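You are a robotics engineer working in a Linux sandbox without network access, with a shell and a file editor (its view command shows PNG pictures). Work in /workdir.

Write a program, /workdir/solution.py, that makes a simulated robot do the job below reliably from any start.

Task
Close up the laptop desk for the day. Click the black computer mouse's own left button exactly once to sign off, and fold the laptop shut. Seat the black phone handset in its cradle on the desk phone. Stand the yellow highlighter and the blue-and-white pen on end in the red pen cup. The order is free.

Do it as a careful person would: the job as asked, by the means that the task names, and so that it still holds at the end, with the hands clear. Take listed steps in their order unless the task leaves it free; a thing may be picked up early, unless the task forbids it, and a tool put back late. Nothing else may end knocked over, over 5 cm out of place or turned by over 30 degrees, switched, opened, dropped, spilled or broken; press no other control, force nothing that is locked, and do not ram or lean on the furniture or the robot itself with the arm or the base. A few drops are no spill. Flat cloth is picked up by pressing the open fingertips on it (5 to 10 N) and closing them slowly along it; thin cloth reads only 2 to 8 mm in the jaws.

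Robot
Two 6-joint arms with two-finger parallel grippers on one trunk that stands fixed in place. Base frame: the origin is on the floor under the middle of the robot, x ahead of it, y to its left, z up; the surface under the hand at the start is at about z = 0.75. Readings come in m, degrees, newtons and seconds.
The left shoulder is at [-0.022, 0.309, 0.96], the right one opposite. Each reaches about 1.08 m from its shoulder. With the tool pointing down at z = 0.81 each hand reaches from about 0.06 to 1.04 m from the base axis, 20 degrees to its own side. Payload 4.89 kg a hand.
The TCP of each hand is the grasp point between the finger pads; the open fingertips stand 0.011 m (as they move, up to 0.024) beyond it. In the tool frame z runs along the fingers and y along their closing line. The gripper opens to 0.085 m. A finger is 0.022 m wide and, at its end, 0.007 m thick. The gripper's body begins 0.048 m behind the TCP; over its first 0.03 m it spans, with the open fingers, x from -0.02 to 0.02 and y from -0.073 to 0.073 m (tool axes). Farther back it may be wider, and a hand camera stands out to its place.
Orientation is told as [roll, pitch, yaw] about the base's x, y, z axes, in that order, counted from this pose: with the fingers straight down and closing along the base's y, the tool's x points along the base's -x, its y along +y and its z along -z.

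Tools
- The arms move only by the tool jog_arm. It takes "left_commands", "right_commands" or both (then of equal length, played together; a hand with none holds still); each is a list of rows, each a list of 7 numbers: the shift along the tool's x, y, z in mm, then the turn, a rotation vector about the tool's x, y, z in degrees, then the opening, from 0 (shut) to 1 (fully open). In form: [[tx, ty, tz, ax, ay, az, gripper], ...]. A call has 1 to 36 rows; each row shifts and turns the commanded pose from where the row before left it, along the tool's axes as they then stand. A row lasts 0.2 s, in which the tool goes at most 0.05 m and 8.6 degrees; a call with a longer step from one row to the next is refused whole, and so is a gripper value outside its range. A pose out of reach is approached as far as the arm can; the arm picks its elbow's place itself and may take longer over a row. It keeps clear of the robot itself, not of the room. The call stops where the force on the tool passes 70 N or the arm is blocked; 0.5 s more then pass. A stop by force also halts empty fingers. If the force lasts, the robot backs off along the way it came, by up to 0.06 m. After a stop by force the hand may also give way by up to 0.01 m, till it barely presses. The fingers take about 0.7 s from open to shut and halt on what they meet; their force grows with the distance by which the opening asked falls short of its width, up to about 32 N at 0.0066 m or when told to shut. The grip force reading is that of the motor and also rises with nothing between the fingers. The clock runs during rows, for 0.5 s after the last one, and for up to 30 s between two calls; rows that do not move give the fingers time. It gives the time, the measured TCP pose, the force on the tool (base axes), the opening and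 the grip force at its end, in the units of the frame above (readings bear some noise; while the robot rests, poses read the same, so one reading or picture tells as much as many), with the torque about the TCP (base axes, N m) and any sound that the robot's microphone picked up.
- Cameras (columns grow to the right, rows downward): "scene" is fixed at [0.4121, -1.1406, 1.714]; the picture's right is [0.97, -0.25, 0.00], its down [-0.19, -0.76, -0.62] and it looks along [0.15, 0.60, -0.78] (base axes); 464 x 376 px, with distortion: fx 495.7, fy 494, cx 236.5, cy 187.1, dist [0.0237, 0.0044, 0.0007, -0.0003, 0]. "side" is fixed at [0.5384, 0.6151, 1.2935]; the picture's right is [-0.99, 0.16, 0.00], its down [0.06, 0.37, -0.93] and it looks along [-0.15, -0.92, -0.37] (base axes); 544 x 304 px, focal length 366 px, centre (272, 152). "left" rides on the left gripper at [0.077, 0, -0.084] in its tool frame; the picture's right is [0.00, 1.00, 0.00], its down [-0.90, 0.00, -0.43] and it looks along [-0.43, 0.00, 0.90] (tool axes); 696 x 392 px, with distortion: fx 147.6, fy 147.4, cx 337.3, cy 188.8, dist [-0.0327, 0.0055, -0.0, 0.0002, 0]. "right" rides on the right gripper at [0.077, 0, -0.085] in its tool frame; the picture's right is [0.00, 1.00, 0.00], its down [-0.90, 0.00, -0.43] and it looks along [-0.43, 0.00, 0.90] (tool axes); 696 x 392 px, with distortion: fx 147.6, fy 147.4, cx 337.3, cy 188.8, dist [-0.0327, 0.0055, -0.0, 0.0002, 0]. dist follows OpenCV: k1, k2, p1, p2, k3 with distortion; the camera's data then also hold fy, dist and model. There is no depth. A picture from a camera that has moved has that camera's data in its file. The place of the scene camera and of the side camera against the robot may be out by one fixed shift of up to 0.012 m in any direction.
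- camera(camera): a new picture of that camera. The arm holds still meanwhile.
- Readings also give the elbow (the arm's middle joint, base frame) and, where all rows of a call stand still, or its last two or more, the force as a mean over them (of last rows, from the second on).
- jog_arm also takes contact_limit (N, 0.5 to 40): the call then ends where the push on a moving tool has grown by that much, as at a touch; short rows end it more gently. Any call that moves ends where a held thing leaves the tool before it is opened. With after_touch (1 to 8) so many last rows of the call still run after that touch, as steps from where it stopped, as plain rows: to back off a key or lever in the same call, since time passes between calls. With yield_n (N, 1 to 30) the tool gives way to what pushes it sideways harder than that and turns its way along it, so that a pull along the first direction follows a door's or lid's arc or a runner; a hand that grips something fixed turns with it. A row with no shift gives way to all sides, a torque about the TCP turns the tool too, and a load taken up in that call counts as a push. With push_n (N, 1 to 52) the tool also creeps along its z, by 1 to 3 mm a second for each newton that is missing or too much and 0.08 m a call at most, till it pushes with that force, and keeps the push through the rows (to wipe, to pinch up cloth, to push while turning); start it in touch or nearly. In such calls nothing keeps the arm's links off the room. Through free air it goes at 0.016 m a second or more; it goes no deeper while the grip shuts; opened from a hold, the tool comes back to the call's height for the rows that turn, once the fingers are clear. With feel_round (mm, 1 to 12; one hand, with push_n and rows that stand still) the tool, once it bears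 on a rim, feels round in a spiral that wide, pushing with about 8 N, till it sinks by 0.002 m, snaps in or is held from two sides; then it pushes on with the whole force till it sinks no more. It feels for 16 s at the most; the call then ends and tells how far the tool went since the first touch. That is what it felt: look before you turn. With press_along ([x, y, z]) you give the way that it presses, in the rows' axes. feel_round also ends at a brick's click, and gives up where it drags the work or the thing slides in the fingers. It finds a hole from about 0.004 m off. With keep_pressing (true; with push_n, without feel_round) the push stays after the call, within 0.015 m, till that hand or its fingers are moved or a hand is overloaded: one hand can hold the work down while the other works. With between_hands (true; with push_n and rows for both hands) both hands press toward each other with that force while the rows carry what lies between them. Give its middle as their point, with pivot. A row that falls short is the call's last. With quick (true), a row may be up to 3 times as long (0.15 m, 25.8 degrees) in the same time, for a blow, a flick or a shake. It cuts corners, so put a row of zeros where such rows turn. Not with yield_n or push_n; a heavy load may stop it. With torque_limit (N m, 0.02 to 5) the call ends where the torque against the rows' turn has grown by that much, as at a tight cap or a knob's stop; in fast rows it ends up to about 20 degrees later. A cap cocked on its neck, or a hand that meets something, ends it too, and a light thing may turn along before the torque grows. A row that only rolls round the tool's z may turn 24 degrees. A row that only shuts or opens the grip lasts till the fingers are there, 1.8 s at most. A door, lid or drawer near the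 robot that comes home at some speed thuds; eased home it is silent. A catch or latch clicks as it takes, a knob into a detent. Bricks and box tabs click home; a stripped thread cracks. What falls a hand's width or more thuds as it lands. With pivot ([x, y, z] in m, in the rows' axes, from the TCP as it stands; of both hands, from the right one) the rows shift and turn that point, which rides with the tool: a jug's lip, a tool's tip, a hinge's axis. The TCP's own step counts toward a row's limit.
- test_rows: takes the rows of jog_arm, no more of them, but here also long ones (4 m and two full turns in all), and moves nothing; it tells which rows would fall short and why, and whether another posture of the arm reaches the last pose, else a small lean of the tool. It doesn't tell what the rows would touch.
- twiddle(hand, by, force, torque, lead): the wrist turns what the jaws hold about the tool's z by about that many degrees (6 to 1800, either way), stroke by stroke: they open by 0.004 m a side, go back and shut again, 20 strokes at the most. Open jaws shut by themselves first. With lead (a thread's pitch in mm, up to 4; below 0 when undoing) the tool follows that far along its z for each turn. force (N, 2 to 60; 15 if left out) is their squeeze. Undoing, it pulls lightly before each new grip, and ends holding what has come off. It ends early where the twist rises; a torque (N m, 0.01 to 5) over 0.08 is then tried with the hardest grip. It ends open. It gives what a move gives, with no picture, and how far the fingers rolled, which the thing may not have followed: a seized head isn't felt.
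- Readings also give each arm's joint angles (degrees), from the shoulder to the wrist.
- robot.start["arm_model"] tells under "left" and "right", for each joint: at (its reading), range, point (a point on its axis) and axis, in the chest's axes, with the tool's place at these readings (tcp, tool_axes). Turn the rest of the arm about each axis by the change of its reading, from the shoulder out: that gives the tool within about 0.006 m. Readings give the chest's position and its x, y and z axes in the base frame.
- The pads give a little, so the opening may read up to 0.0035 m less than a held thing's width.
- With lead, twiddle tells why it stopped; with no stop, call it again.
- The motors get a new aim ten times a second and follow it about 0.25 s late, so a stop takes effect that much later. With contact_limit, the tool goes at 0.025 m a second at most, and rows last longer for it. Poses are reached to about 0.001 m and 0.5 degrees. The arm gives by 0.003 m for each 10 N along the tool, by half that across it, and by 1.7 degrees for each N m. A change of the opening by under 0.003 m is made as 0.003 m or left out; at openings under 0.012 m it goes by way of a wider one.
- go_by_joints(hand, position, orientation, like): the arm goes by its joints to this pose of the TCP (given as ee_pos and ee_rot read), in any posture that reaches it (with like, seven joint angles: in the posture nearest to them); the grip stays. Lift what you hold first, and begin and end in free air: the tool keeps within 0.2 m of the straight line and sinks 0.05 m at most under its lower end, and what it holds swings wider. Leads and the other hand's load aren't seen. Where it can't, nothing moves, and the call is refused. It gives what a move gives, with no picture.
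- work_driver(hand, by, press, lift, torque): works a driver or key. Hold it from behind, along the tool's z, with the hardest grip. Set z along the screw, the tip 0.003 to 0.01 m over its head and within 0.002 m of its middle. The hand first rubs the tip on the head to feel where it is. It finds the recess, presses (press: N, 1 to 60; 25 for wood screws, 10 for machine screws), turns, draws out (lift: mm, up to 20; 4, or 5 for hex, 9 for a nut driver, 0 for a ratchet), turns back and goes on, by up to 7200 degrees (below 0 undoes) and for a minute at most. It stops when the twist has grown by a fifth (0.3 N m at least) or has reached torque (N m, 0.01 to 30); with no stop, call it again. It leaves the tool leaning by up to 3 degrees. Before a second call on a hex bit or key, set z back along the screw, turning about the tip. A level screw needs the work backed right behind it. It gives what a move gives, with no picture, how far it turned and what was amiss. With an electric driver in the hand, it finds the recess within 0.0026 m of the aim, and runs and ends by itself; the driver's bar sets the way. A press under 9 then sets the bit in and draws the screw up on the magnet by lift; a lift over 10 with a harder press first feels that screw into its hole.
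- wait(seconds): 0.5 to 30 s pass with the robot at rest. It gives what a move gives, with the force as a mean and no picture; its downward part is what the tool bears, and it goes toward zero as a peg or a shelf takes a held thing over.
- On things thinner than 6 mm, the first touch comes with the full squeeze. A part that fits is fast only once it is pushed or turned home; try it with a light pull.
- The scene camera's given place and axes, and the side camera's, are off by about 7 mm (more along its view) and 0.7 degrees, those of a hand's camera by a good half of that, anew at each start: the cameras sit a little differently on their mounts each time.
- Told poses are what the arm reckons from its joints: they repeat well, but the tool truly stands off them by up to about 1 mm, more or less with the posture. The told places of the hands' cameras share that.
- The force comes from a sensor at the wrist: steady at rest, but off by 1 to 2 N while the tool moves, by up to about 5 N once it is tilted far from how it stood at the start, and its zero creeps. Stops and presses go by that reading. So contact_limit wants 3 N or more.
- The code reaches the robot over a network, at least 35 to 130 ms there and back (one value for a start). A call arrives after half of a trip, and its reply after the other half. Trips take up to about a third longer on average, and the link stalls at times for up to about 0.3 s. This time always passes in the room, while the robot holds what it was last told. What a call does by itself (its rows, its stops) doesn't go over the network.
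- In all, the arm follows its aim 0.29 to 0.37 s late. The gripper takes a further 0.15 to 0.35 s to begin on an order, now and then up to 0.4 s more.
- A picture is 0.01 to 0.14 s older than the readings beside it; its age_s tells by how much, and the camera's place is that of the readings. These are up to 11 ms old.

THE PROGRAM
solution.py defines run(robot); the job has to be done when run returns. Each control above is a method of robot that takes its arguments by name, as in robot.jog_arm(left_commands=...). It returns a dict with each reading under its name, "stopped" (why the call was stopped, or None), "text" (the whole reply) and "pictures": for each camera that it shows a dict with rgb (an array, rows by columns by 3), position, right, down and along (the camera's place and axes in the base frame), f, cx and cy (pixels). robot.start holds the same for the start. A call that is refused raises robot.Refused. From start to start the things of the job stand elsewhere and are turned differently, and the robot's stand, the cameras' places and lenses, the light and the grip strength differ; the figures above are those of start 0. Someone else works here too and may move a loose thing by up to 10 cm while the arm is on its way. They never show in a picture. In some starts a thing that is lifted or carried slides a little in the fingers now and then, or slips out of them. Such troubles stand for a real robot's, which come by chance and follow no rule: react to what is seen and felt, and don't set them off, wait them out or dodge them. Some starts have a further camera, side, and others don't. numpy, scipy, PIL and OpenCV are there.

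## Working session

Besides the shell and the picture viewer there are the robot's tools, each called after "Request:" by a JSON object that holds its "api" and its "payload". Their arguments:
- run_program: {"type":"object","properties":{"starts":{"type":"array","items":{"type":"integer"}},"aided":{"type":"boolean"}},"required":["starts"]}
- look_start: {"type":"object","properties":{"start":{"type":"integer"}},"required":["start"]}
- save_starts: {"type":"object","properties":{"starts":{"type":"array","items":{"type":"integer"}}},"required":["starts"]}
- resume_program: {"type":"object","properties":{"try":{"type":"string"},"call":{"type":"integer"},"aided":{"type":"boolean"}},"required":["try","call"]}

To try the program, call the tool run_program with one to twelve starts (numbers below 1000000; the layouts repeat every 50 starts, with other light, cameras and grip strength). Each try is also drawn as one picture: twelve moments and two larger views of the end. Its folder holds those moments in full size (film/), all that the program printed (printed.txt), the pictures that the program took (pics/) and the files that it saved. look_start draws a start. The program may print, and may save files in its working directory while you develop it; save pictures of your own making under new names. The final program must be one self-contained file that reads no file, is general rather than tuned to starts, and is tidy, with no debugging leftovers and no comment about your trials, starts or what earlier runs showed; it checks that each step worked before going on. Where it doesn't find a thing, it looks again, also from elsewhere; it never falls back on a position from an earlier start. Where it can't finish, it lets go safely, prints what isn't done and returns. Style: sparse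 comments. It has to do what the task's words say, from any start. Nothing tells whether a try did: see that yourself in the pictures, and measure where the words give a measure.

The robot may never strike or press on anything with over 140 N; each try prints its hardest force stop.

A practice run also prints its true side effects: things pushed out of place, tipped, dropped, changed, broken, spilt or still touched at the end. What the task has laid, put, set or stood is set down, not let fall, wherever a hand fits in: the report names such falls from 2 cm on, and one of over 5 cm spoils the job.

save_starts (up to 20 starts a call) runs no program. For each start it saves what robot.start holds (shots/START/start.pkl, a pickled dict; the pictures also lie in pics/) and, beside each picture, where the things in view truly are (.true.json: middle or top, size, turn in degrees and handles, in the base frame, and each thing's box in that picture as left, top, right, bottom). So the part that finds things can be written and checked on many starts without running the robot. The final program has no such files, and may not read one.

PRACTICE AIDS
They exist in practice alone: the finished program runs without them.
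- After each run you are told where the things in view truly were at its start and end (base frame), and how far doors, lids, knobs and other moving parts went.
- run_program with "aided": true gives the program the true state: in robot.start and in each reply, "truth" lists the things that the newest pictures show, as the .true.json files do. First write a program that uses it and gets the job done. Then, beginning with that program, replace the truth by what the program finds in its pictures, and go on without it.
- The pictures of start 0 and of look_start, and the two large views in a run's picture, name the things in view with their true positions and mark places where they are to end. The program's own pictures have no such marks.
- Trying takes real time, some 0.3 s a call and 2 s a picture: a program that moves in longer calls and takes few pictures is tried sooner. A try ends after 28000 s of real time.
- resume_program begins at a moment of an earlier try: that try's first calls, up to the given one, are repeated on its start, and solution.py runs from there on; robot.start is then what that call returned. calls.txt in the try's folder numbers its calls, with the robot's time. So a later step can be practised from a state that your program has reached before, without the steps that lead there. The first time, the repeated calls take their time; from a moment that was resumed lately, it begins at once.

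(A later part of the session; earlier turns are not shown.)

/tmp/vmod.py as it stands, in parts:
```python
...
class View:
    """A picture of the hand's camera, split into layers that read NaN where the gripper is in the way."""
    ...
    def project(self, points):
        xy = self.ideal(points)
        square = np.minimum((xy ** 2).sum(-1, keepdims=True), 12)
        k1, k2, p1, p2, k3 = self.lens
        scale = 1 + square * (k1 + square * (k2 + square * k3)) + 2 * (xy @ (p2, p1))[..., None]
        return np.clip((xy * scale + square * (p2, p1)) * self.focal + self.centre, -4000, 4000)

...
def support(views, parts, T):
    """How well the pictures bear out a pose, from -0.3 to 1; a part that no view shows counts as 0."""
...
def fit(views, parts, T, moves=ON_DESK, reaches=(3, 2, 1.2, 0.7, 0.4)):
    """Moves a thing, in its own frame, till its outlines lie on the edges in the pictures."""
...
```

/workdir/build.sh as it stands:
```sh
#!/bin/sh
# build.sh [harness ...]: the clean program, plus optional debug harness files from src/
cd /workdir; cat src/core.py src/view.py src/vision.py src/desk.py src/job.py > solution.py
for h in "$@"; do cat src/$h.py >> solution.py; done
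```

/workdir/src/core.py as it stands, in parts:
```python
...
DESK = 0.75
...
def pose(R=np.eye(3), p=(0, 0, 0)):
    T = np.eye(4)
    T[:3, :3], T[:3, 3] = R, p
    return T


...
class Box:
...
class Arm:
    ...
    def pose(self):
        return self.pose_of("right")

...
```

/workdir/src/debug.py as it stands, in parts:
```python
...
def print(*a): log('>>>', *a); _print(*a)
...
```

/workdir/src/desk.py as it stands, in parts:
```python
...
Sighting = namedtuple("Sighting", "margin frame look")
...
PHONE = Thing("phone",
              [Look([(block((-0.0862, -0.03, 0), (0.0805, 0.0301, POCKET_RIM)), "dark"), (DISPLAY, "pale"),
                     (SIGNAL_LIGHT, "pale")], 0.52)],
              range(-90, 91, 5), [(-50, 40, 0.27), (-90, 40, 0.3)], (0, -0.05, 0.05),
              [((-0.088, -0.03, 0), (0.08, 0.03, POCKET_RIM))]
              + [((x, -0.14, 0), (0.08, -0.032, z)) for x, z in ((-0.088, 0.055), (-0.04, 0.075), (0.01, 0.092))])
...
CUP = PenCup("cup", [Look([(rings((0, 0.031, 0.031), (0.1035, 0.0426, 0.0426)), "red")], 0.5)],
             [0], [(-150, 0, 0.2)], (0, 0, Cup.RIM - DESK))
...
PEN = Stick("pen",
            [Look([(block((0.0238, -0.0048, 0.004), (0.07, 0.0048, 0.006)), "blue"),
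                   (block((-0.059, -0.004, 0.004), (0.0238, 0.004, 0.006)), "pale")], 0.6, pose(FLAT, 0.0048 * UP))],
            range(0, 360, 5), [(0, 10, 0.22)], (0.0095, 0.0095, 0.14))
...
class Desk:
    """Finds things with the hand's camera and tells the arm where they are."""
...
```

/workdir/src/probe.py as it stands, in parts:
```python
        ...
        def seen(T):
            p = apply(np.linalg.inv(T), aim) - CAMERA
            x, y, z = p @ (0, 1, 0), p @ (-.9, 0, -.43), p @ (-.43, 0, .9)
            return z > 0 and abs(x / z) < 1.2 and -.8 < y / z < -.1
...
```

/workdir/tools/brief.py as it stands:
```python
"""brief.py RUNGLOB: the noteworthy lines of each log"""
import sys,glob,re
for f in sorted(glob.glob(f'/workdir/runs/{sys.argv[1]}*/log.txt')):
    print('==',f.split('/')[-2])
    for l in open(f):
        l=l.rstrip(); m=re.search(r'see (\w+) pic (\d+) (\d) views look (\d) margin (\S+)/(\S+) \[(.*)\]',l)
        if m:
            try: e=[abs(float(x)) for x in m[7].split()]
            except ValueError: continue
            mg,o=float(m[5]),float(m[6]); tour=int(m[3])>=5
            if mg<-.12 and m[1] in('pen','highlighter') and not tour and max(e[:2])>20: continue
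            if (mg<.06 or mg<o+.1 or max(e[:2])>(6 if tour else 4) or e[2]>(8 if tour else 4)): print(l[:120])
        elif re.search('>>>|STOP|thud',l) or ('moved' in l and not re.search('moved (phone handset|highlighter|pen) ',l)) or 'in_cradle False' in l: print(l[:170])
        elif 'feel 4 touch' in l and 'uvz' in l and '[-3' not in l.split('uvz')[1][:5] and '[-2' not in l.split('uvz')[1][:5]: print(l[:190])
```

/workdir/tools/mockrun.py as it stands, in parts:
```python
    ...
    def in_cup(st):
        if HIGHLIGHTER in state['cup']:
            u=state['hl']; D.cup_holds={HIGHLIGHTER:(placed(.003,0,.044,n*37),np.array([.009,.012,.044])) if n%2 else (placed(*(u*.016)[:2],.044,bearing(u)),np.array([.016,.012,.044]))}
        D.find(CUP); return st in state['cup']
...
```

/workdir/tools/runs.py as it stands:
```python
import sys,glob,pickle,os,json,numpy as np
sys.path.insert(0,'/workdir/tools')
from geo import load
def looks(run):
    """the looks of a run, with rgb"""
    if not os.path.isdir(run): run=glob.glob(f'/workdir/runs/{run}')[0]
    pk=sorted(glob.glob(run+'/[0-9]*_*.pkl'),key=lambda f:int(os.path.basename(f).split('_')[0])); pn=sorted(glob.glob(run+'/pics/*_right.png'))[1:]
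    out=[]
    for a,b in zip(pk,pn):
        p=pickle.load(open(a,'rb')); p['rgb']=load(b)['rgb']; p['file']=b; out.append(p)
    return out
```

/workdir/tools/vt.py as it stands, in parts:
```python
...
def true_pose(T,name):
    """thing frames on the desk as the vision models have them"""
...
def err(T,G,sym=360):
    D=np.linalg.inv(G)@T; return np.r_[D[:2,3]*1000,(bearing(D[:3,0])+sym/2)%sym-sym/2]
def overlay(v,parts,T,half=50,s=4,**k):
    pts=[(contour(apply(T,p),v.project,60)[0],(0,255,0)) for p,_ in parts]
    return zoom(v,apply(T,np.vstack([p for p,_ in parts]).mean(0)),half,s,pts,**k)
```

Request:
{"api": "run_program", "payload": {"starts": [0,67,120,172,226,281,333,388], "aided": true}}

```text
start 0: the program ran to its end; ended at 357 s after 213 calls; force stops 0; side effects: none; picture: runs/016_start0/film.png
truly, at the start (base frame, m): computer mouse left key middle [0.407, -0.578, 0.784], slid to -0.0 (shut 0.0, open 0.002); phone handset middle [0.585, -0.681, 0.825], turned -25.0 degrees; phone cradle top [0.839, -0.854, 0.762], turned -140.0 degrees; laptop lid middle [0.866, -0.56, 0.879], turned to 75.0 degrees (shut 0.0, open 125.0); highlighter middle [0.363, -0.369, 0.758], turned 178.0 degrees; pen cup middle [0.282, -0.17, 0.803], turned 121.0 degrees; pen middle [0.36, -0.06, 0.755], turned 180.0 degrees; laser copier power key middle [0.556, -0.825, 0.988], slid to -0.0 (shut 0.0, open 0.003); task lamp head middle [0.712, -0.675, 1.356], turned to -0.0 degrees (shut -30.0, open 40.0); computer mouse right key middle [0.418, -0.597, 0.784], slid to -0.0 (shut 0.0, open 0.002); computer mouse middle [0.39, -0.6, 0.771], turned -60.0 degrees; keyboard alt key middle [0.486, -0.044, 0.767], slid to -0.0 (shut 0.0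, open 0.003); keyboard z key middle [0.505, -0.037, 0.768], slid to -0.0 (shut 0.0, open 0.003); keyboard x key middle [0.511, -0.055, 0.768], slid to -0.0 (shut 0.0, open 0.003); keyboard ctrl key middle [0.476, -0.012, 0.767], slid to -0.0 (shut 0.0, open 0.003); keyboard c key middle [0.517, -0.073, 0.768], slid to -0.0 (shut 0.0, open 0.003)
truly, at the end (base frame, m): computer mouse left key middle [0.407, -0.578, 0.784], slid to -0.0 (shut 0.0, open 0.002); phone handset middle [0.837, -0.855, 0.837], turned 39.0 degrees; phone cradle top [0.839, -0.854, 0.762], turned -140.0 degrees; laptop lid middle [0.785, -0.56, 0.775], turned to -0.0 degrees (shut 0.0, open 125.0); highlighter middle [0.294, -0.182, 0.799], turned 136.0 degrees; pen cup middle [0.282, -0.17, 0.803], turned 121.0 degrees; pen middle [0.267, -0.144, 0.824], turned -121.0 degrees; highlighter cap middle [0.288, -0.176, 0.77], turned 136.0 degrees; keyboard space key middle [0.51, -0.121, 0.767], slid to -0.0 (shut 0.0, open 0.003); keyboard right alt key middle [0.533, -0.198, 0.767], slid to -0.0 (shut 0.0, open 0.003); keyboard alt key middle [0.486, -0.044, 0.767], slid to -0.0 (shut 0.0, open 0.003); keyboard right ctrl key middle [0.543, -0.23, 0.767], slid to -0.0 (shut 0.0, open 0.003); keyboard n key middle [0.533, -0.128, 0.768], slid to -0.0 (shut 0.0, open 0.003); keyboard m key middle [0.539, -0.146, 0.768], slid to -0.0 (shut 0.0, open 0.003); keyboard b key middle [0.528, -0.109, 0.768], slid to -0.0 (shut 0.0, open 0.003); keyboard comma key middle [0.544, -0.164, 0.768], slid to -0.0 (shut 0.0, open 0.003)
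truly, parts that move: computer mouse left key slides from 0 (shut) to 2 (open) mm: -0 at the start, -0 to -0 on the way, -0 at the end; laptop lid turns from 0 (shut) to 125 (open) degrees: 75 at the start, -0 to 75.2 on the way, -0 at the end; laser copier power key slides from 0 (shut) to 3 (open) mm: -0 at the start, -0 to -0 on the way, -0 at the end; task lamp head turns from -30 (shut) to 40 (open) degrees: -0 at the start, -0 to -0 on the way, -0 at the end; computer mouse right key slides from 0 (shut) to 2 (open) mm: -0 at the start, -0 to -0 on the way, -0 at the end; keyboard alt key slides from 0 (shut) to 3 (open) mm: -0 at the start, -0 to -0 on the way, -0 at the end; keyboard z key slides from 0 (shut) to 3 (open) mm: -0 at the start, -0 to -0 on the way, -0 at the end; keyboard x key slides from 0 (shut) to 3 (open) mm: -0 at the start, -0 to -0 on the way, -0 at the end
Setback: it slipped out of the fingers
All done.

start 67: the program ran to its end; ended at 313 s after 181 calls; force stops 0; side effects: none; picture: runs/016_start67/film.png
truly, at the start (base frame, m): computer mouse left key middle [0.457, -0.577, 0.784], slid to -0.0 (shut 0.0, open 0.002); phone handset middle [0.599, -0.559, 0.825], turned 5.0 degrees; phone cradle top [0.889, -0.853, 0.762], turned -140.0 degrees; laptop lid middle [0.916, -0.56, 0.879], turned to 75.0 degrees (shut 0.0, open 125.0); highlighter middle [0.414, -0.369, 0.758], turned 178.0 degrees; pen cup middle [0.323, -0.219, 0.803], turned -2.0 degrees; pen middle [0.41, -0.06, 0.755], turned -180.0 degrees; keyboard ctrl key middle [0.526, -0.012, 0.767], slid to -0.0 (shut 0.0, open 0.003); keyboard alt key middle [0.536, -0.043, 0.767], slid to -0.0 (shut 0.0, open 0.003); keyboard shift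 key middle [0.547, -0.007, 0.768], slid to -0.0 (shut 0.0, open 0.003); keyboard z key middle [0.555, -0.037, 0.768], slid to -0.0 (shut 0.0, open 0.003); keyboard x key middle [0.561, -0.055, 0.768], slid to -0.0 (shut 0.0, open 0.003); keyboard caps key middle [0.565, 0.002, 0.769], slid to -0.0 (shut 0.0, open 0.003); keyboard a key middle [0.573, -0.023, 0.769], slid to -0.0 (shut 0.0, open 0.003); keyboard c key middle [0.567, -0.073, 0.768], slid to -0.0 (shut 0.0, open 0.003); keyboard s key middle [0.578, -0.041, 0.769], slid to -0.0 (shut 0.0, open 0.003)
truly, at the end (base frame, m): computer mouse left key middle [0.457, -0.577, 0.784], slid to -0.0 (shut 0.0, open 0.002); phone handset middle [0.886, -0.854, 0.837], turned 40.0 degrees; phone cradle top [0.889, -0.853, 0.762], turned -140.0 degrees; laptop lid middle [0.835, -0.56, 0.775], turned to -0.0 degrees (shut 0.0, open 125.0); highlighter middle [0.331, -0.233, 0.799], turned -60.0 degrees; pen cup middle [0.323, -0.219, 0.803], turned -2.0 degrees; pen middle [0.309, -0.192, 0.824], turned -164.0 degrees; highlighter cap middle [0.327, -0.225, 0.77], turned -60.0 degrees; keyboard space key middle [0.56, -0.121, 0.767], slid to -0.0 (shut 0.0, open 0.003); keyboard right alt key middle [0.583, -0.198, 0.767], slid to -0.0 (shut 0.0, open 0.003); keyboard right ctrl key middle [0.593, -0.23, 0.767], slid to -0.0 (shut 0.0, open 0.003); keyboard left key middle [0.604, -0.266, 0.767], slid to -0.0 (shut 0.0, open 0.003); keyboard m key middle [0.589, -0.146, 0.768], slid to -0.0 (shut 0.0, open 0.003); keyboard comma key middle [0.594, -0.164, 0.768], slid to -0.0 (shut 0.0, open 0.003); keyboard n key middle [0.583, -0.127, 0.768], slid to -0.0 (shut 0.0, open 0.003); keyboard point key middle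 [0.6, -0.182, 0.768], slid to -0.0 (shut 0.0, open 0.003)
truly, parts that move: computer mouse left key slides from 0 (shut) to 2 (open) mm: -0 at the start, -0 to -0 on the way, -0 at the end; laptop lid turns from 0 (shut) to 125 (open) degrees: 75 at the start, -0 to 75 on the way, -0 at the end; keyboard ctrl key slides from 0 (shut) to 3 (open) mm: -0 at the start, -0 to -0 on the way, -0 at the end; keyboard alt key slides from 0 (shut) to 3 (open) mm: -0 at the start, -0 to -0 on the way, -0 at the end; keyboard shift key slides from 0 (shut) to 3 (open) mm: -0 at the start, -0 to -0 on the way, -0 at the end; keyboard z key slides from 0 (shut) to 3 (open) mm: -0 at the start, -0 to -0 on the way, -0 at the end; keyboard x key slides from 0 (shut) to 3 (open) mm: -0 at the start, -0 to -0 on the way, -0 at the end; keyboard caps key slides from 0 (shut) to 3 (open) mm: -0 at the start, -0 to -0 on the way, -0 at the end
All done.

start 120: the program ran to its end; ended at 369 s after 220 calls; force stops 0; side effects: none; picture: runs/016_start120/film.png
truly, at the start (base frame, m): computer mouse left key middle [0.457, -0.578, 0.784], slid to -0.0 (shut 0.0, open 0.002); phone handset middle [0.579, -0.617, 0.825], turned -63.0 degrees; phone cradle top [0.889, -0.854, 0.762], turned -140.0 degrees; laptop lid middle [0.916, -0.56, 0.879], turned to 75.0 degrees (shut 0.0, open 125.0); highlighter middle [0.413, -0.369, 0.758], turned 178.0 degrees; pen cup middle [0.331, -0.174, 0.803], turned -3.0 degrees; pen middle [0.41, -0.06, 0.755], turned 180.0 degrees; laser copier power key middle [0.606, -0.825, 0.988], slid to -0.0 (shut 0.0, open 0.003); computer mouse right key middle [0.468, -0.597, 0.784], slid to -0.0 (shut 0.0, open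 0.002); computer mouse middle [0.44, -0.6, 0.771], turned -60.0 degrees; mouse mat middle [0.435, -0.56, 0.751], turned -80.0 degrees; keyboard ctrl key middle [0.526, -0.012, 0.767], slid to -0.0 (shut 0.0, open 0.003); keyboard alt key middle [0.536, -0.044, 0.767], slid to -0.0 (shut 0.0, open 0.003); keyboard shift key middle [0.547, -0.008, 0.768], slid to -0.0 (shut 0.0, open 0.003); keyboard z key middle [0.555, -0.037, 0.768], slid to -0.0 (shut 0.0, open 0.003); keyboard x key middle [0.561, -0.055, 0.768], slid to -0.0 (shut 0.0, open 0.003)
truly, at the end (base frame, m): computer mouse left key middle [0.457, -0.578, 0.784], slid to -0.0 (shut 0.0, open 0.002); phone handset middle [0.887, -0.855, 0.837], turned -140.0 degrees; phone cradle top [0.889, -0.854, 0.762], turned -140.0 degrees; laptop lid middle [0.835, -0.56, 0.775], turned to -0.0 degrees (shut 0.0, open 125.0); highlighter middle [0.342, -0.187, 0.799], turned -45.0 degrees; pen cup middle [0.331, -0.175, 0.803], turned -3.0 degrees; pen middle [0.324, -0.145, 0.824], turned -164.0 degrees; highlighter cap middle [0.337, -0.182, 0.77], turned -45.0 degrees; keyboard space key middle [0.56, -0.121, 0.767], slid to -0.0 (shut 0.0, open 0.003); keyboard right alt key middle [0.583, -0.198, 0.767], slid to -0.0 (shut 0.0, open 0.003); keyboard right ctrl key middle [0.593, -0.23, 0.767], slid to -0.0 (shut 0.0, open 0.003); keyboard alt key middle [0.536, -0.044, 0.767], slid to -0.0 (shut 0.0, open 0.003); keyboard n key middle [0.583, -0.128, 0.768], slid to -0.0 (shut 0.0, open 0.003); keyboard m key middle [0.589, -0.146, 0.768], slid to -0.0 (shut 0.0, open 0.003); keyboard b key middle [0.578, -0.109, 0.768], slid to -0.0 (shut 0.0, open 0.003); keyboard comma key middle [0.594, -0.164,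 0.768], slid to -0.0 (shut 0.0, open 0.003)
truly, parts that move: computer mouse left key slides from 0 (shut) to 2 (open) mm: -0 at the start, -0 to -0 on the way, -0 at the end; laptop lid turns from 0 (shut) to 125 (open) degrees: 75 at the start, -0 to 75 on the way, -0 at the end; laser copier power key slides from 0 (shut) to 3 (open) mm: -0 at the start, -0 to -0 on the way, -0 at the end; computer mouse right key slides from 0 (shut) to 2 (open) mm: -0 at the start, -0 to -0 on the way, -0 at the end; keyboard ctrl key slides from 0 (shut) to 3 (open) mm: -0 at the start, -0 to -0 on the way, -0 at the end; keyboard alt key slides from 0 (shut) to 3 (open) mm: -0 at the start, -0 to -0 on the way, -0 at the end; keyboard shift key slides from 0 (shut) to 3 (open) mm: -0 at the start, -0 to -0 on the way, -0 at the end; keyboard z key slides from 0 (shut) to 3 (open) mm: -0 at the start, -0 to -0 on the way, -0 at the end
Setback: the laptop has moved
All done.

start 172: the program ran to its end; ended at 791 s after 517 calls; force stops 0; side effects: none; picture: runs/016_start172/film.png
truly, at the start (base frame, m): computer mouse left key middle [0.457, -0.577, 0.784], slid to -0.0 (shut 0.0, open 0.002); phone handset middle [0.658, -0.701, 0.825], turned 2.0 degrees; phone cradle top [0.889, -0.853, 0.762], turned -140.0 degrees; laptop lid middle [0.916, -0.56, 0.879], turned to 75.0 degrees (shut 0.0, open 125.0); highlighter middle [0.414, -0.369, 0.758], turned 178.0 degrees; pen cup middle [0.329, -0.081, 0.803], turned -129.0 degrees; pen middle [0.41, -0.06, 0.755], turned -180.0 degrees; task lamp head middle [0.763, -0.675, 1.356], turned to -0.0 degrees (shut -30.0, open 40.0); laser copier power key middle [0.606, -0.825, 0.988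], slid to -0.0 (shut 0.0, open 0.003); computer mouse right key middle [0.468, -0.597, 0.784], slid to -0.0 (shut 0.0, open 0.002)
truly, at the end (base frame, m): computer mouse left key middle [0.457, -0.578, 0.784], slid to -0.0 (shut 0.0, open 0.002); phone handset middle [0.886, -0.853, 0.837], turned 40.0 degrees; phone cradle top [0.889, -0.853, 0.762], turned -140.0 degrees; laptop lid middle [0.835, -0.56, 0.775], turned to -0.0 degrees (shut 0.0, open 125.0); highlighter middle [0.404, -0.372, 0.762], turned 52.0 degrees; pen cup middle [0.329, -0.081, 0.803], turned -129.0 degrees; pen middle [0.336, -0.111, 0.824], turned -165.0 degrees; highlighter cap middle [0.38, -0.353, 0.762], turned 52.0 degrees; keyboard alt key middle [0.536, -0.043, 0.767], slid to -0.0 (shut 0.0, open 0.003); keyboard ctrl key middle [0.526, -0.012, 0.767], slid to -0.0 (shut 0.0, open 0.003); keyboard space key middle [0.56, -0.121, 0.767], slid to -0.0 (shut 0.0, open 0.003); keyboard x key middle [0.561, -0.055, 0.768], slid to -0.0 (shut 0.0, open 0.003); keyboard z key middle [0.555, -0.037, 0.768], slid to -0.0 (shut 0.0, open 0.003); keyboard c key middle [0.567, -0.073, 0.768], slid to -0.0 (shut 0.0, open 0.003); keyboard shift key middle [0.547, -0.007, 0.768], slid to -0.0 (shut 0.0, open 0.003); keyboard v key middle [0.572, -0.091, 0.768], slid to -0.0 (shut 0.0, open 0.003)
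truly, parts that move: computer mouse left key slides from 0 (shut) to 2 (open) mm: -0 at the start, -0 to -0 on the way, -0 at the end; laptop lid turns from 0 (shut) to 125 (open) degrees: 75 at the start, -0 to 75 on the way, -0 at the end; task lamp head turns from -30 (shut) to 40 (open) degrees: -0 at the start, -0 to -0 on the way, -0 at the end; laser copier power key slides from 0 (shut) to 3 (open) mm: -0 at the start, -0 to -0 on the way, -0 at the end; computer mouse right key slides from 0 (shut) to 2 (open) mm: -0 at the start, -0 to -0 on the way, -0 at the end; desk stapler arm turns from 0 (shut) to 8 (open) degrees: -0 at the start, -0 to -0 on the way, -0 at the end; keyboard pad plus key slides from 0 (shut) to 3 (open) mm: -0 at the start, -0 to -0 on the way, -0 at the end; keyboard pad point key slides from 0 (shut) to 3 (open) mm: -0 at the start, -0 to -0 on the way, -0 at the end
Setback: the highlighter had to be laid on a free spot first
Setback: the highlighter had to be laid on a free spot first
Setback: the highlighter had to be laid on a free spot first
Setback: the highlighter had to be laid on a free spot first
Setback: the highlighter had to be laid on a free spot first
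Setback: the highlighter had to be laid on a free spot first
Setback: it slipped out of the fingers
Setback: the highlighter had to be laid on a free spot first
Setback: the highlighter had to be laid on a free spot first
Setback: the highlighter had to be laid on a free spot first
Setback: the highlighter had to be laid on a free spot first
Setback: the highlighter had to be laid on a free spot first
Not done: stand the highlighter in the cup

start 226: the program ran to its end; ended at 370 s after 217 calls; force stops 0; side effects: none; picture: runs/016_start226/film.png
truly, at the start (base frame, m): computer mouse left key middle [0.407, -0.527, 0.784], slid to -0.0 (shut 0.0, open 0.002); phone handset middle [0.54, -0.548, 0.825], turned -34.0 degrees; phone cradle top [0.839, -0.803, 0.762], turned -140.0 degrees; laptop lid middle [0.866, -0.51, 0.879], turned to 75.0 degrees (shut 0.0, open 125.0); highlighter middle [0.364, -0.319, 0.758], turned 178.0 degrees; pen cup middle [0.31, -0.202, 0.803], turned -86.0 degrees; pen middle [0.36, -0.01, 0.755], turned -180.0 degrees; laser copier power key middle [0.556, -0.775, 0.988], slid to -0.0 (shut 0.0, open 0.003); task lamp head middle [0.713, -0.625, 1.356], turned to -0.0 degrees (shut -30.0, open 40.0); laser copier scan key middle [0.388, -0.909, 0.988], slid to -0.0 (shut 0.0, open 0.003); computer mouse right key middle [0.418, -0.547, 0.784], slid to -0.0 (shut 0.0, open 0.002); keyboard alt key middle [0.486, 0.007, 0.767], slid to -0.0 (shut 0.0, open 0.003); keyboard space key middle [0.51, -0.071, 0.767], slid to -0.0 (shut 0.0, open 0.003); keyboard ctrl key middle [0.476, 0.038, 0.767], slid to -0.0 (shut 0.0, open 0.003); keyboard c key middle [0.517, -0.023, 0.768], slid to -0.0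 (shut 0.0, open 0.003); keyboard x key middle [0.511, -0.005, 0.768], slid to -0.0 (shut 0.0, open 0.003)
truly, at the end (base frame, m): computer mouse left key middle [0.407, -0.527, 0.784], slid to -0.0 (shut 0.0, open 0.002); phone handset middle [0.836, -0.803, 0.837], turned 39.0 degrees; phone cradle top [0.839, -0.803, 0.762], turned -140.0 degrees; laptop lid middle [0.785, -0.51, 0.775], turned to -0.0 degrees (shut 0.0, open 125.0); highlighter middle [0.319, -0.217, 0.799], turned -60.0 degrees; pen cup middle [0.31, -0.202, 0.803], turned -86.0 degrees; pen middle [0.295, -0.176, 0.824], turned -30.0 degrees; highlighter cap middle [0.315, -0.211, 0.77], turned -60.0 degrees; keyboard right alt key middle [0.533, -0.148, 0.767], slid to -0.0 (shut 0.0, open 0.003); keyboard right ctrl key middle [0.543, -0.18, 0.767], slid to -0.0 (shut 0.0, open 0.003); keyboard left key middle [0.554, -0.216, 0.767], slid to -0.0 (shut 0.0, open 0.003); keyboard space key middle [0.51, -0.071, 0.767], slid to -0.0 (shut 0.0, open 0.003); keyboard down key middle [0.56, -0.235, 0.767], slid to -0.0 (shut 0.0, open 0.003); keyboard slash key middle [0.555, -0.15, 0.768], slid to -0.0 (shut 0.0, open 0.003); keyboard point key middle [0.55, -0.132, 0.768], slid to -0.0 (shut 0.0, open 0.003); keyboard right key middle [0.565, -0.253, 0.767], slid to -0.0 (shut 0.0, open 0.003)
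truly, parts that move: computer mouse left key slides from 0 (shut) to 2 (open) mm: -0 at the start, -0 to -0 on the way, -0 at the end; laptop lid turns from 0 (shut) to 125 (open) degrees: 75 at the start, -0 to 75 on the way, -0 at the end; laser copier power key slides from 0 (shut) to 3 (open) mm: -0 at the start, -0 to -0 on the way, -0 at the end; task lamp head turns from -30 (shut) to 40 (open) degrees: -0 at the start, -0 to -0 on the way, -0 at the end; laser copier scan key slides from 0 (shut) to 3 (open) mm: -0 at the start, -0 to -0 on the way, -0 at the end; computer mouse right key slides from 0 (shut) to 2 (open) mm: -0 at the start, -0 to -0 on the way, -0 at the end; keyboard alt key slides from 0 (shut) to 3 (open) mm: -0 at the start, -0 to -0 on the way, -0 at the end; keyboard space key slides from 0 (shut) to 3 (open) mm: -0 at the start, -0 to -0 on the way, -0 at the end
Setback: the laptop has moved
Setback: it slipped out of the fingers
All done.

start 281: the program ran to its end; ended at 378 s after 220 calls; force stops 0; side effects: none; picture: runs/016_start281/film.png
truly, at the start (base frame, m): computer mouse left key middle [0.407, -0.577, 0.784], slid to -0.0 (shut 0.0, open 0.002); phone handset middle [0.636, -0.541, 0.825], turned -161.0 degrees; phone cradle top [0.839, -0.853, 0.762], turned -140.0 degrees; laptop lid middle [0.866, -0.56, 0.879], turned to 75.0 degrees (shut 0.0, open 125.0); highlighter middle [0.364, -0.369, 0.758], turned 178.0 degrees; pen cup middle [0.273, -0.241, 0.803], turned 172.0 degrees; pen middle [0.36, -0.06, 0.755], turned -180.0 degrees; keyboard ctrl key middle [0.476, -0.012, 0.767], slid to -0.0 (shut 0.0, open 0.003); keyboard alt key middle [0.486, -0.043, 0.767], slid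 to -0.0 (shut 0.0, open 0.003); keyboard shift key middle [0.497, -0.007, 0.768], slid to -0.0 (shut 0.0, open 0.003); keyboard z key middle [0.505, -0.037, 0.768], slid to -0.0 (shut 0.0, open 0.003); keyboard caps key middle [0.515, 0.002, 0.769], slid to -0.0 (shut 0.0, open 0.003); keyboard x key middle [0.511, -0.055, 0.768], slid to -0.0 (shut 0.0, open 0.003); keyboard a key middle [0.523, -0.023, 0.769], slid to -0.0 (shut 0.0, open 0.003); computer mouse right key middle [0.418, -0.597, 0.784], slid to -0.0 (shut 0.0, open 0.002); keyboard s key middle [0.528, -0.041, 0.769], slid to -0.0 (shut 0.0, open 0.003)
truly, at the end (base frame, m): computer mouse left key middle [0.407, -0.577, 0.784], slid to -0.0 (shut 0.0, open 0.002); phone handset middle [0.836, -0.854, 0.837], turned -140.0 degrees; phone cradle top [0.839, -0.853, 0.762], turned -140.0 degrees; laptop lid middle [0.785, -0.56, 0.775], turned to -0.0 degrees (shut 0.0, open 125.0); highlighter middle [0.264, -0.257, 0.799], turned -120.0 degrees; pen cup middle [0.273, -0.241, 0.803], turned 172.0 degrees; pen middle [0.254, -0.218, 0.824], turned -129.0 degrees; highlighter cap middle [0.268, -0.25, 0.77], turned -120.0 degrees; keyboard right alt key middle [0.533, -0.198, 0.767], slid to -0.0 (shut 0.0, open 0.003); keyboard right ctrl key middle [0.543, -0.23, 0.767], slid to -0.0 (shut 0.0, open 0.003); keyboard space key middle [0.51, -0.121, 0.767], slid to -0.0 (shut 0.0, open 0.003); keyboard left key middle [0.554, -0.266, 0.767], slid to -0.0 (shut 0.0, open 0.003); mouse mat middle [0.385, -0.56, 0.751], turned -80.0 degrees; keyboard down key middle [0.56, -0.285, 0.767], slid to -0.0 (shut 0.0, open 0.003); keyboard comma key middle [0.544, -0.164, 0.768], slid to -0.0 (shut 0.0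, open 0.003); keyboard point key middle [0.55, -0.182, 0.768], slid to -0.0 (shut 0.0, open 0.003)
truly, parts that move: computer mouse left key slides from 0 (shut) to 2 (open) mm: -0 at the start, -0 to -0 on the way, -0 at the end; laptop lid turns from 0 (shut) to 125 (open) degrees: 75 at the start, -0 to 75 on the way, -0 at the end; keyboard ctrl key slides from 0 (shut) to 3 (open) mm: -0 at the start, -0 to -0 on the way, -0 at the end; keyboard alt key slides from 0 (shut) to 3 (open) mm: -0 at the start, -0 to -0 on the way, -0 at the end; keyboard shift key slides from 0 (shut) to 3 (open) mm: -0 at the start, -0 to -0 on the way, -0 at the end; keyboard z key slides from 0 (shut) to 3 (open) mm: -0 at the start, -0 to -0 on the way, -0 at the end; keyboard caps key slides from 0 (shut) to 3 (open) mm: -0 at the start, -0 to -0 on the way, -0 at the end; keyboard x key slides from 0 (shut) to 3 (open) mm: -0 at the start, -0 to -0 on the way, -0 at the end
Setback: it slipped out of the fingers
Setback: the mouse has moved
All done.

start 333: the program ran to its end; ended at 322 s after 175 calls; force stops 0; side effects: none; picture: runs/016_start333/film.png
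truly, at the start (base frame, m): computer mouse left key middle [0.407, -0.528, 0.784], slid to -0.0 (shut 0.0, open 0.002); phone handset middle [0.562, -0.527, 0.825], turned 21.0 degrees; phone cradle top [0.839, -0.804, 0.762], turned -140.0 degrees; laptop lid middle [0.866, -0.51, 0.879], turned to 75.0 degrees (shut 0.0, open 125.0); highlighter middle [0.363, -0.319, 0.758], turned 178.0 degrees; pen cup middle [0.265, -0.069, 0.803], turned 97.0 degrees; pen middle [0.36, -0.01, 0.755], turned 180.0 degrees; keyboard space key middle [0.51, -0.071, 0.767], slid to -0.0 (shut 0.0, open 0.003); keyboard alt key middle [0.486, 0.006, 0.767], slid to -0.0 (shut 0.0, open 0.003); keyboard c key middle [0.517, -0.023, 0.768], slid to -0.0 (shut 0.0, open 0.003); keyboard v key middle [0.522, -0.041, 0.768], slid to -0.0 (shut 0.0, open 0.003); keyboard x key middle [0.511, -0.005, 0.768], slid to -0.0 (shut 0.0, open 0.003); keyboard ctrl key middle [0.476, 0.038, 0.767], slid to -0.0 (shut 0.0, open 0.003); keyboard b key middle [0.528, -0.059, 0.768], slid to -0.0 (shut 0.0, open 0.003); keyboard z key middle [0.505, 0.013, 0.768], slid to -0.0 (shut 0.0, open 0.003); keyboard shift key middle [0.497, 0.042, 0.768], slid to -0.0 (shut 0.0, open 0.003)
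truly, at the end (base frame, m): computer mouse left key middle [0.407, -0.528, 0.784], slid to -0.0 (shut 0.0, open 0.002); phone handset middle [0.836, -0.804, 0.837], turned 40.0 degrees; phone cradle top [0.839, -0.804, 0.762], turned -140.0 degrees; laptop lid middle [0.785, -0.51, 0.775], turned to -0.0 degrees (shut 0.0, open 125.0); highlighter middle [0.258, -0.053, 0.799], turned 105.0 degrees; pen cup middle [0.263, -0.069, 0.803], turned 98.0 degrees; pen middle [0.276, -0.095, 0.824], turned 30.0 degrees; highlighter cap middle [0.26, -0.061, 0.77], turned 105.0 degrees; keyboard alt key middle [0.486, 0.006, 0.767], slid to -0.0 (shut 0.0, open 0.003); keyboard ctrl key middle [0.476, 0.038, 0.767], slid to -0.0 (shut 0.0, open 0.003); keyboard space key middle [0.51, -0.071, 0.767], slid to -0.0 (shut 0.0, open 0.003); keyboard z key middle [0.505, 0.013, 0.768], slid to -0.0 (shut 0.0, open 0.003); keyboard x key middle [0.511, -0.005, 0.768], slid to -0.0 (shut 0.0, open 0.003); keyboard shift key middle [0.497, 0.042, 0.768], slid to -0.0 (shut 0.0, open 0.003); keyboard c key middle [0.517, -0.023, 0.768], slid to -0.0 (shut 0.0, open 0.003); keyboard v key middle [0.522, -0.041, 0.768], slid to -0.0 (shut 0.0, open 0.003)
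truly, parts that move: computer mouse left key slides from 0 (shut) to 2 (open) mm: -0 at the start, -0 to -0 on the way, -0 at the end; laptop lid turns from 0 (shut) to 125 (open) degrees: 75 at the start, -0 to 75 on the way, -0 at the end; keyboard space key slides from 0 (shut) to 3 (open) mm: -0 at the start, -0 to -0 on the way, -0 at the end; keyboard alt key slides from 0 (shut) to 3 (open) mm: -0 at the start, -0 to -0 on the way, -0 at the end; keyboard c key slides from 0 (shut) to 3 (open) mm: -0 at the start, -0 to -0 on the way, -0 at the end; keyboard v key slides from 0 (shut) to 3 (open) mm: -0 at the start, -0 to -0 on the way, -0 at the end; keyboard x key slides from 0 (shut) to 3 (open) mm: -0 at the start, -0 to -0 on the way, -0 at the end; keyboard ctrl key slides from 0 (shut) to 3 (open) mm: -0 at the start, -0 to -0 on the way, -0 at the end
All done.

start 388: the program ran to its end; ended at 338 s after 199 calls; force stops 0; side effects: none; picture: runs/016_start388/film.png
truly, at the start (base frame, m): computer mouse left key middle [0.407, -0.577, 0.784], slid to -0.0 (shut 0.0, open 0.002); phone handset middle [0.55, -0.642, 0.825], turned 107.0 degrees; phone cradle top [0.839, -0.853, 0.762], turned -140.0 degrees; laptop lid middle [0.866, -0.56, 0.879], turned to 75.0 degrees (shut 0.0, open 125.0); highlighter middle [0.364, -0.369, 0.758], turned 178.0 degrees; pen cup middle [0.306, -0.221, 0.803], turned -22.0 degrees; pen middle [0.36, -0.06, 0.755], turned -180.0 degrees; laser copier scan key middle [0.388, -0.959, 0.988], slid to -0.0 (shut 0.0, open 0.003); laser copier copy key middle [0.353, -0.987, 0.988], slid to -0.0 (shut 0.0, open 0.003); laser copier power key middle [0.556, -0.825, 0.988], slid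 to -0.0 (shut 0.0, open 0.003); wad of bills middle [0.572, -1.029, 1.052], turned -149.0 degrees; copier toner door middle [0.458, -0.918, 0.848], turned to 0.0 degrees (shut 0.0, open 90.0); laser copier lid middle [0.567, -1.055, 1.014], turned to -0.0 degrees (shut 0.0, open 75.0); keyboard ctrl key middle [0.476, -0.012, 0.767], slid to -0.0 (shut 0.0, open 0.003); desk stapler arm middle [0.368, -0.84, 0.791], turned to -0.0 degrees (shut 0.0, open 8.0); keyboard shift key middle [0.497, -0.007, 0.768], slid to -0.0 (shut 0.0, open 0.003)
truly, at the end (base frame, m): computer mouse left key middle [0.407, -0.577, 0.784], slid to -0.0 (shut 0.0, open 0.002); phone handset middle [0.836, -0.854, 0.837], turned 40.0 degrees; phone cradle top [0.839, -0.853, 0.762], turned -140.0 degrees; laptop lid middle [0.785, -0.56, 0.775], turned to -0.0 degrees (shut 0.0, open 125.0); highlighter middle [0.31, -0.238, 0.799], turned -76.0 degrees; pen cup middle [0.306, -0.221, 0.803], turned -22.0 degrees; pen middle [0.291, -0.195, 0.824], turned -150.0 degrees; highlighter cap middle [0.308, -0.229, 0.77], turned -76.0 degrees; keyboard right alt key middle [0.533, -0.198, 0.767], slid to -0.0 (shut 0.0, open 0.003); keyboard space key middle [0.51, -0.121, 0.767], slid to -0.0 (shut 0.0, open 0.003); keyboard right ctrl key middle [0.543, -0.23, 0.767], slid to -0.0 (shut 0.0, open 0.003); keyboard left key middle [0.554, -0.266, 0.767], slid to -0.0 (shut 0.0, open 0.003); keyboard comma key middle [0.544, -0.164, 0.768], slid to -0.0 (shut 0.0, open 0.003); keyboard m key middle [0.539, -0.146, 0.768], slid to -0.0 (shut 0.0, open 0.003); keyboard point key middle [0.55, -0.182, 0.768], slid to -0.0 (shut 0.0, open 0.003); keyboard n key middle [0.533, -0.127, 0.768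], slid to -0.0 (shut 0.0, open 0.003)
truly, parts that move: computer mouse left key slides from 0 (shut) to 2 (open) mm: -0 at the start, -0 to -0 on the way, -0 at the end; laptop lid turns from 0 (shut) to 125 (open) degrees: 75 at the start, -0 to 75 on the way, -0 at the end; laser copier scan key slides from 0 (shut) to 3 (open) mm: -0 at the start, -0 to -0 on the way, -0 at the end; laser copier copy key slides from 0 (shut) to 3 (open) mm: -0 at the start, -0 to -0 on the way, -0 at the end; laser copier power key slides from 0 (shut) to 3 (open) mm: -0 at the start, -0 to -0 on the way, -0 at the end; copier toner door turns from 0 (shut) to 90 (open) degrees: 0 at the start, 0 to 0 on the way, 0 at the end; laser copier lid turns from 0 (shut) to 75 (open) degrees: -0 at the start, -0 to -0 on the way, -0 at the end; keyboard ctrl key slides from 0 (shut) to 3 (open) mm: -0 at the start, -0 to -0 on the way, -0 at the end
Setback: the mouse has moved
All done.
```

```bash
cd /workdir && python tools/brief.py 016 | cut -c1-150 | awk '/==/{n=0} {if(n++<22)print}'
```

```text
== 016_start0
  219   STOP stopped in row 3 (right hand): the held thing left the tool; the commanded pose  [0.4028, -0.3705, 0.8334]
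  219 >>> Setback: it slipped out of the fingers
  234  see highlighter pic 34 1 views look 0 margin 0.48/-0.21 [ 1.5 -0.6 29.2]
  236  see highlighter pic 35 1 views look 0 margin 0.50/-0.23 [ 1.3 -0.7 28.7]
  357 >>> All done.
== 016_start120
   57  see phone pic 9 2 views look 0 margin -0.40/-0.41 [-2.6 -5.5 -0.3]
   86  see phone pic 16 7 views look 0 margin -0.01/-0.34 [-5.6 -0.3  0.4]
  138    feel 4 touch [0.895, -0.8387, 0.9261] [0.0, 0.1, 0.2] 0.0462 in hand [18.7  0.6 51. ] tilt 6 | uvz [-6.5  9.4 35. ] yaw -1.0 q 37.3
  200 >>> Setback: the laptop has moved
  297  see highlighter pic 46 1 views look 0 margin -0.19/-0.25 [-10.5   4.5 -13.9]
  317  see cup pic 52 1 views look 0 margin 0.45/-0.08 [0.3 4.1 0.4]
  369 >>> All done.
== 016_start172
   97    feel 4 touch [0.8924, -0.8385, 0.9255] [1.4, -0.8, 0.1] 0.0464 in hand [17.7  0.9 50.7] tilt 6 | uvz [-7.   7.2 35. ] yaw 1.0 q 37.7
  188  see laptop pic 24 2 views look 1 margin 0.39/-9.00 [-4.1 -0.5  0. ]
  208  see cup pic 30 1 views look 0 margin -0.50/-0.50 [-1.6 -1.2 -0.1]
  234 >>> Setback: the highlighter had to be laid on a free spot first
  246  see highlighter pic 34 1 views look 0 margin 0.50/-0.16 [   9.8    1.4 -178.9]
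  251  see cup pic 36 1 views look 0 margin -0.50/-0.50 [-1.6 -1.  -0.2]
  254  see cup pic 37 1 views look 0 margin -0.50/-0.50 [-1.6 -1.  -0.2]
  277 >>> Setback: the highlighter had to be laid on a free spot first
  290  see highlighter pic 41 1 views look 0 margin 0.50/-0.15 [  10.     0.4 -180. ]
  295  see cup pic 43 1 views look 0 margin -0.50/-0.50 [-1.1 -1.   0.3]
  297  see cup pic 44 1 views look 0 margin -0.50/-0.50 [-1.1 -1.   0.3]
  322 >>> Setback: the highlighter had to be laid on a free spot first
  335  see highlighter pic 48 1 views look 0 margin 0.49/-0.14 [   9.4    0.5 -179.5]
  341  see cup pic 50 1 views look 0 margin -0.50/-0.50 [-1.6 -1.   0.4]
  343  see cup pic 51 1 views look 0 margin -0.50/-0.50 [-1.6 -1.   0.4]
  368 >>> Setback: the highlighter had to be laid on a free spot first
  380  see highlighter pic 55 1 views look 0 margin 0.49/-0.16 [   8.9    0.8 -178.9]
  386  see cup pic 57 1 views look 0 margin -0.50/-0.50 [-1.2 -1.2  0. ]
  388  see cup pic 58 1 views look 0 margin -0.50/-0.50 [-1.2 -1.2  0. ]
  413 >>> Setback: the highlighter had to be laid on a free spot first
  425  see highlighter pic 62 1 views look 0 margin 0.50/-0.16 [  10.1    0.7 -179.9]
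== 016_start226
  155 >>> Setback: the laptop has moved
  288   STOP stopped in row 4 (right hand): the held thing left the tool; the commanded pose  [0.327, 0.0585, 0.894]
  288   HEARD thud
  288 >>> Setback: it slipped out of the fingers
  307  see pen pic 47 1 views look 0 margin 0.33/-0.12 [ -0.8   0.2 180. ]
  366  see highlighter pic 56 1 views look 0 margin -0.22/-0.24 [-10.6   3.6  -2.5]
  370 >>> All done.
== 016_start281
   29  see handset pic 7 7 views look 0 margin -0.01/-0.06 [-0.4  0.2 -3.9]
   88   STOP stopped in row 3 (right hand): the held thing left the tool; the commanded pose  [0.6354, -0.5405, 0.9401]
   88 >>> Setback: it slipped out of the fingers
  177 >>> Setback: the mouse has moved
  378 >>> All done.
== 016_start333
  322 >>> All done.
== 016_start388
   56  see phone pic 9 2 views look 0 margin 0.09/-0.46 [-5.1 -1.5  0.8]
   94    feel 4 touch [0.8414, -0.8374, 0.9264] [0.7, 0.0, 0.5] 0.0465 in hand [16.2  0.1 52.4] tilt 6 | uvz [-6.3  6.6 35. ] yaw -1.0 q 55.0
  136 >>> Setback: the mouse has moved
  177  see laptop pic 25 2 views look 0 margin 0.27/-0.22 [-4.6 -0.8  0. ]
  207  see laptop pic 28 2 views look 1 margin 0.39/-0.11 [-4.8 -0.6  0. ]
  266  see highlighter pic 38 1 views look 1 margin -0.19/-0.24 [-11.1   6.7 -85.2]
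  338 >>> All done.
== 016_start67
   29  see mouse pic 7 7 views look 0 margin 0.15/0.09 [ 1.3 -0.1 -1. ]
  242  see highlighter pic 34 1 views look 0 margin -0.21/-0.27 [-11.1  -4.    4.5]
  309  see highlighter pic 46 1 views look 0 margin -0.15/-0.29 [-10.9  -4.7   7.4]
  313 >>> All done.
```

```bash
cd /workdir && grep -v carry runs/016_start172/log.txt | sed -n '/in_cup highlighter/,$p' | cut -c1-160 | head -40
```

```text
  195  in_cup highlighter False pic 26 90
  200  see highlighter pic 27 1 views look 0 margin 0.48/-9.00 [-2.  -0.5  0.1]
  201  see cup pic 28 1 views look 0 margin 0.43/-0.03 [-0.2 -1.3 -0. ]
  206  see cup pic 29 1 views look 0 margin 0.43/-0.04 [-0.5 -1.9 -0.1]
  208  see cup pic 30 1 views look 0 margin -0.50/-0.50 [-1.6 -1.2 -0.1]
  213    feel 5 free [0.4297, -0.3703, 0.7813] [0.4, -0.2, 0.5] 0.048 
  217    feel 3 touch [0.4301, -0.3705, 0.7709] [0.6, -0.1, 0.4] 0.048 
  220  picked highlighter width 0.024 axis tilt 90 [-0.9  0.3  0.6]
  224    feel 4 free [0.4288, -0.3724, 0.7943] [0.2, -0.2, 0.4] 0.024 in hand [16.8  0.8 16.2] tilt 90
  230    feel 3 touch [0.4284, -0.3724, 0.7743] [0.4, -0.2, 0.7] 0.024 in hand [17.2  0.5 16.2] tilt 90
  234 >>> Setback: the highlighter had to be laid on a free spot first
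  240  see cup pic 32 1 views look 0 margin 0.47/-0.74 [-1.6 -1.  -0.2]
  241  in_cup highlighter False pic 33 90
  246  see highlighter pic 34 1 views look 0 margin 0.50/-0.16 [   9.8    1.4 -178.9]
  247  see cup pic 35 1 views look 0 margin 0.41/0.02 [-0.7 -2.5 -0.4]
  251  see cup pic 36 1 views look 0 margin -0.50/-0.50 [-1.6 -1.  -0.2]
  254  see cup pic 37 1 views look 0 margin -0.50/-0.50 [-1.6 -1.  -0.2]
  259    feel 5 free [0.4274, -0.3726, 0.7809] [0.1, -0.4, 0.7] 0.0484 
  262    feel 3 touch [0.4277, -0.3725, 0.7706] [0.0, -0.5, 0.7] 0.0484 
  266  picked highlighter width 0.024 axis tilt 90 [-1.3 -0.2  0.4]
  269    feel 4 free [0.4288, -0.3715, 0.7941] [0.1, -0.2, 0.2] 0.024 in hand [16.2 -0.1 19.1] tilt 93
  273    feel 3 touch [0.4288, -0.3716, 0.779] [0.1, -0.3, -0.1] 0.024 in hand [16.2 -0.  19.1] tilt 93
  277 >>> Setback: the highlighter had to be laid on a free spot first
  283  see cup pic 39 1 views look 0 margin 0.47/-0.73 [-1.1 -1.   0.3]
  284  in_cup highlighter False pic 40 90
  290  see highlighter pic 41 1 views look 0 margin 0.50/-0.15 [  10.     0.4 -180. ]
  291  see cup pic 42 1 views look 0 margin 0.39/-0.01 [-0.2 -1.5  0.3]
  295  see cup pic 43 1 views look 0 margin -0.50/-0.50 [-1.1 -1.   0.3]
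  297  see cup pic 44 1 views look 0 margin -0.50/-0.50 [-1.1 -1.   0.3]
  302    feel 5 free [0.4277, -0.3714, 0.7814] [0.1, -0.1, 0.4] 0.0484 
  306    feel 3 touch [0.4272, -0.3713, 0.7708] [0.8, -0.3, 0.6] 0.0484 
  309  picked highlighter width 0.024 axis tilt 90 [-1.1  0.3 -0.8]
  313    feel 4 free [0.4276, -0.3708, 0.7939] [0.1, -0.4, 0.3] 0.024 in hand [15.4  0.8 15.8] tilt 90
  318    feel 3 touch [0.4278, -0.3709, 0.7739] [0.1, -0.3, -0.1] 0.024 in hand [15.1 -0.  15.8] tilt 90
  322 >>> Setback: the highlighter had to be laid on a free spot first
  328  see cup pic 46 1 views look 0 margin 0.47/-0.74 [-1.6 -1.   0.4]
  329  in_cup highlighter False pic 47 90
  335  see highlighter pic 48 1 views look 0 margin 0.49/-0.14 [   9.4    0.5 -179.5]
  336  see cup pic 49 1 views look 0 margin 0.41/-0.02 [-0.  -2.1  0.1]
  341  see cup pic 50 1 views look 0 margin -0.50/-0.50 [-1.6 -1.   0.4]
```

```bash
cd /workdir && ./build.sh && cat > exp/cupview.py <<'E'
import sys; sys.path[:0]=['/workdir/tools']
from vt import *
class A: obstacles={'desk':[Box(pose(),(-1,-2,0),(2,2,DESK))]}
tiles=[]
for run,k in [('016_start172',0),('016_start172',-1),('016_start0',-1),('016_start67',-1),('016_start120',-1),('016_start226',-1),('016_start281',-1),('016_start333',-1),('016_start388',-1),('015_start4',-1)]:
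    p=[p for p in looks(run) if p['tag'] in('in_cup pen','in_cup highlighter')][k]
    v=View(p,p['pose'],p['width'],p['mount']); cup=true_pose(p['truth'],'cup'); u=v.project(np.r_[cup[:2,3],.85]).astype(int)
    D=Desk(None,A()); D.seen[CUP]=Sighting(0,cup,CUP.looks[0]); D.find=lambda t:cup; D.look=lambda:v; D.sightings=lambda *a:[Sighting(-1,0,0)]; D.in_cup(PEN)
    crop=lambda a:a[max(u[1]-50,0):u[1]+50,u[0]-50:u[0]+50]
    rgb=p['rgb'].astype(np.float32); grey=rgb.mean(2); plain=np.ptp(rgb,axis=2)<.2*grey; rgb/=np.median(rgb[plain&(grey>=np.percentile(grey[plain],80))],axis=0)
    g=lambda a:np.dstack([np.uint8(np.clip(np.nan_to_num(crop(a)),0,255))]*3)
    tiles.append(np.vstack([np.uint8(255*(crop(p['rgb'])/255)**.7),g(rgb[...,2]*500),g(v.layers['blue']*60+60)])); print(run,[k.name for k in D.cup_holds])
im=cv2.resize(np.hstack(tiles),None,fx=1.36,fy=1.36)[...,::-1]
row=[]
for run,ids in [('016_start120',(8,9,17,18)),('016_start388',(8,9))]:
    L=looks(run)
    for i in ids:
        p=L[i-1]; v=View(p,p['pose'],p['width'],p['mount']); v.p=p; T=true_pose(p['truth'],'phone')
        row.append(cv2.resize(overlay(v,PHONE.looks[0].parts,T,half=75,s=2),(226,226))); print(run,i,np.array([support([v],[q],fit([v],PHONE.looks[0].parts,T)) for q in PHONE.looks[0].parts])*100,err(fit([v],PHONE.looks[0].parts,T),T))
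r=np.hstack(row); cv2.imwrite('v/a.png',np.vstack([im[:,:r.shape[1]],r]))
E
python exp/cupview.py; grep -h "see phone" runs/01[056]*/log.txt | grep -v "7 views" | awk '{print $(NF-5),$(NF-4),$(NF-3),$(NF-2),$(NF-1),$NF}' | sed 's/.*margin//' | tr '\n' ';'; grep -h "see phone" runs/016_start120/log.txt
```

```text
016_start172 ['pen']
016_start172 ['pen']
016_start0 ['highlighter', 'pen']
016_start67 ['highlighter', 'pen']
016_start120 ['highlighter', 'pen']
016_start226 ['highlighter', 'pen']
016_start281 ['highlighter', 'pen']
016_start333 ['highlighter', 'pen']
016_start388 ['highlighter', 'pen']
015_start4 ['highlighter', 'pen']
016_start120 8 [-29.3  94.3  72.7] [-1.   2.7 -0.8]
016_start120 9 [ 51.1   1.  -21.8] [-3.  -5.4  0. ]
016_start120 17 [-28.   94.3  72.7] [-1.4  2.  -0.5]
016_start120 18 [77.6 92.9 72.7] [-3.   1.8  0.2]
016_start388 8 [59.4 79.2 72.7] [-4.1 -1.4  0.2]
016_start388 9 [ 44.5  22.9 -21.8] [-1.6 -8.3 -0.9]
 0.28/-0.32 [-0.7 1.4 0.3]; 0.29/-0.24 [-0.3 -0.6 0.2]; 0.28/-0.23 [-0.8 -0.8 0.5]; 0.28/-0.24 [-1.2 -0.7 -0. ]; 0.29/-0.26 [-0.9 -0.8 0. ]; 0.27/-0.29 [-0.6 1. 0. ]; 0.34/-0.25 [-0.9 0.6 0.4]; -0.14/-0.35 [-0.5 2. 0.3]; 0.06/-0.33 [-0.5 1.9 0.1]; 0.29/-0.28 [-2.8 -0.9 0.2]; 0.27/-0.30 [-3.1 -0.4 0.2]; -0.09/-0.35 [-1.3 -0.5 0.4]; 0.04/-0.37 [-1. -0.4 0.5]; -0.06/-0.40 [-1.1 -0.1 0.4]; 0.30/-0.31 [-1. 0.1 0.3]; 0.07/-0.32 [ 0.9 1.7 -0.3]; -0.40/-0.41 [-2.6 -5.5 -0.3]; 0.19/-0.25 [-2.8 1.7 0.3]; 0.15/-0.40 [-3.3 -1.8 0.3]; 0.09/-0.36 [-0.8 0.8 -0. ]; 0.08/-0.33 [-3.1 -0.8 0.9]; 0.09/-0.39 [-3.1 -1. 1.1]; 0.13/-0.40 [-3.3 -0.8 0.6]; 0.09/-0.46 [-5.1 -1.5 0.8]; 0.12/-0.27 [-1. -0.3 0.4];   28  see phone pic 7 7 views look 0 margin 0.19/-0.27 [-6.   1.6  0.1]
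   57  see phone pic 9 2 views look 0 margin -0.40/-0.41 [-2.6 -5.5 -0.3]
   86  see phone pic 16 7 views look 0 margin -0.01/-0.34 [-5.6 -0.3  0.4]
   97  see phone pic 18 2 views look 0 margin 0.19/-0.25 [-2.8  1.7  0.3]
```

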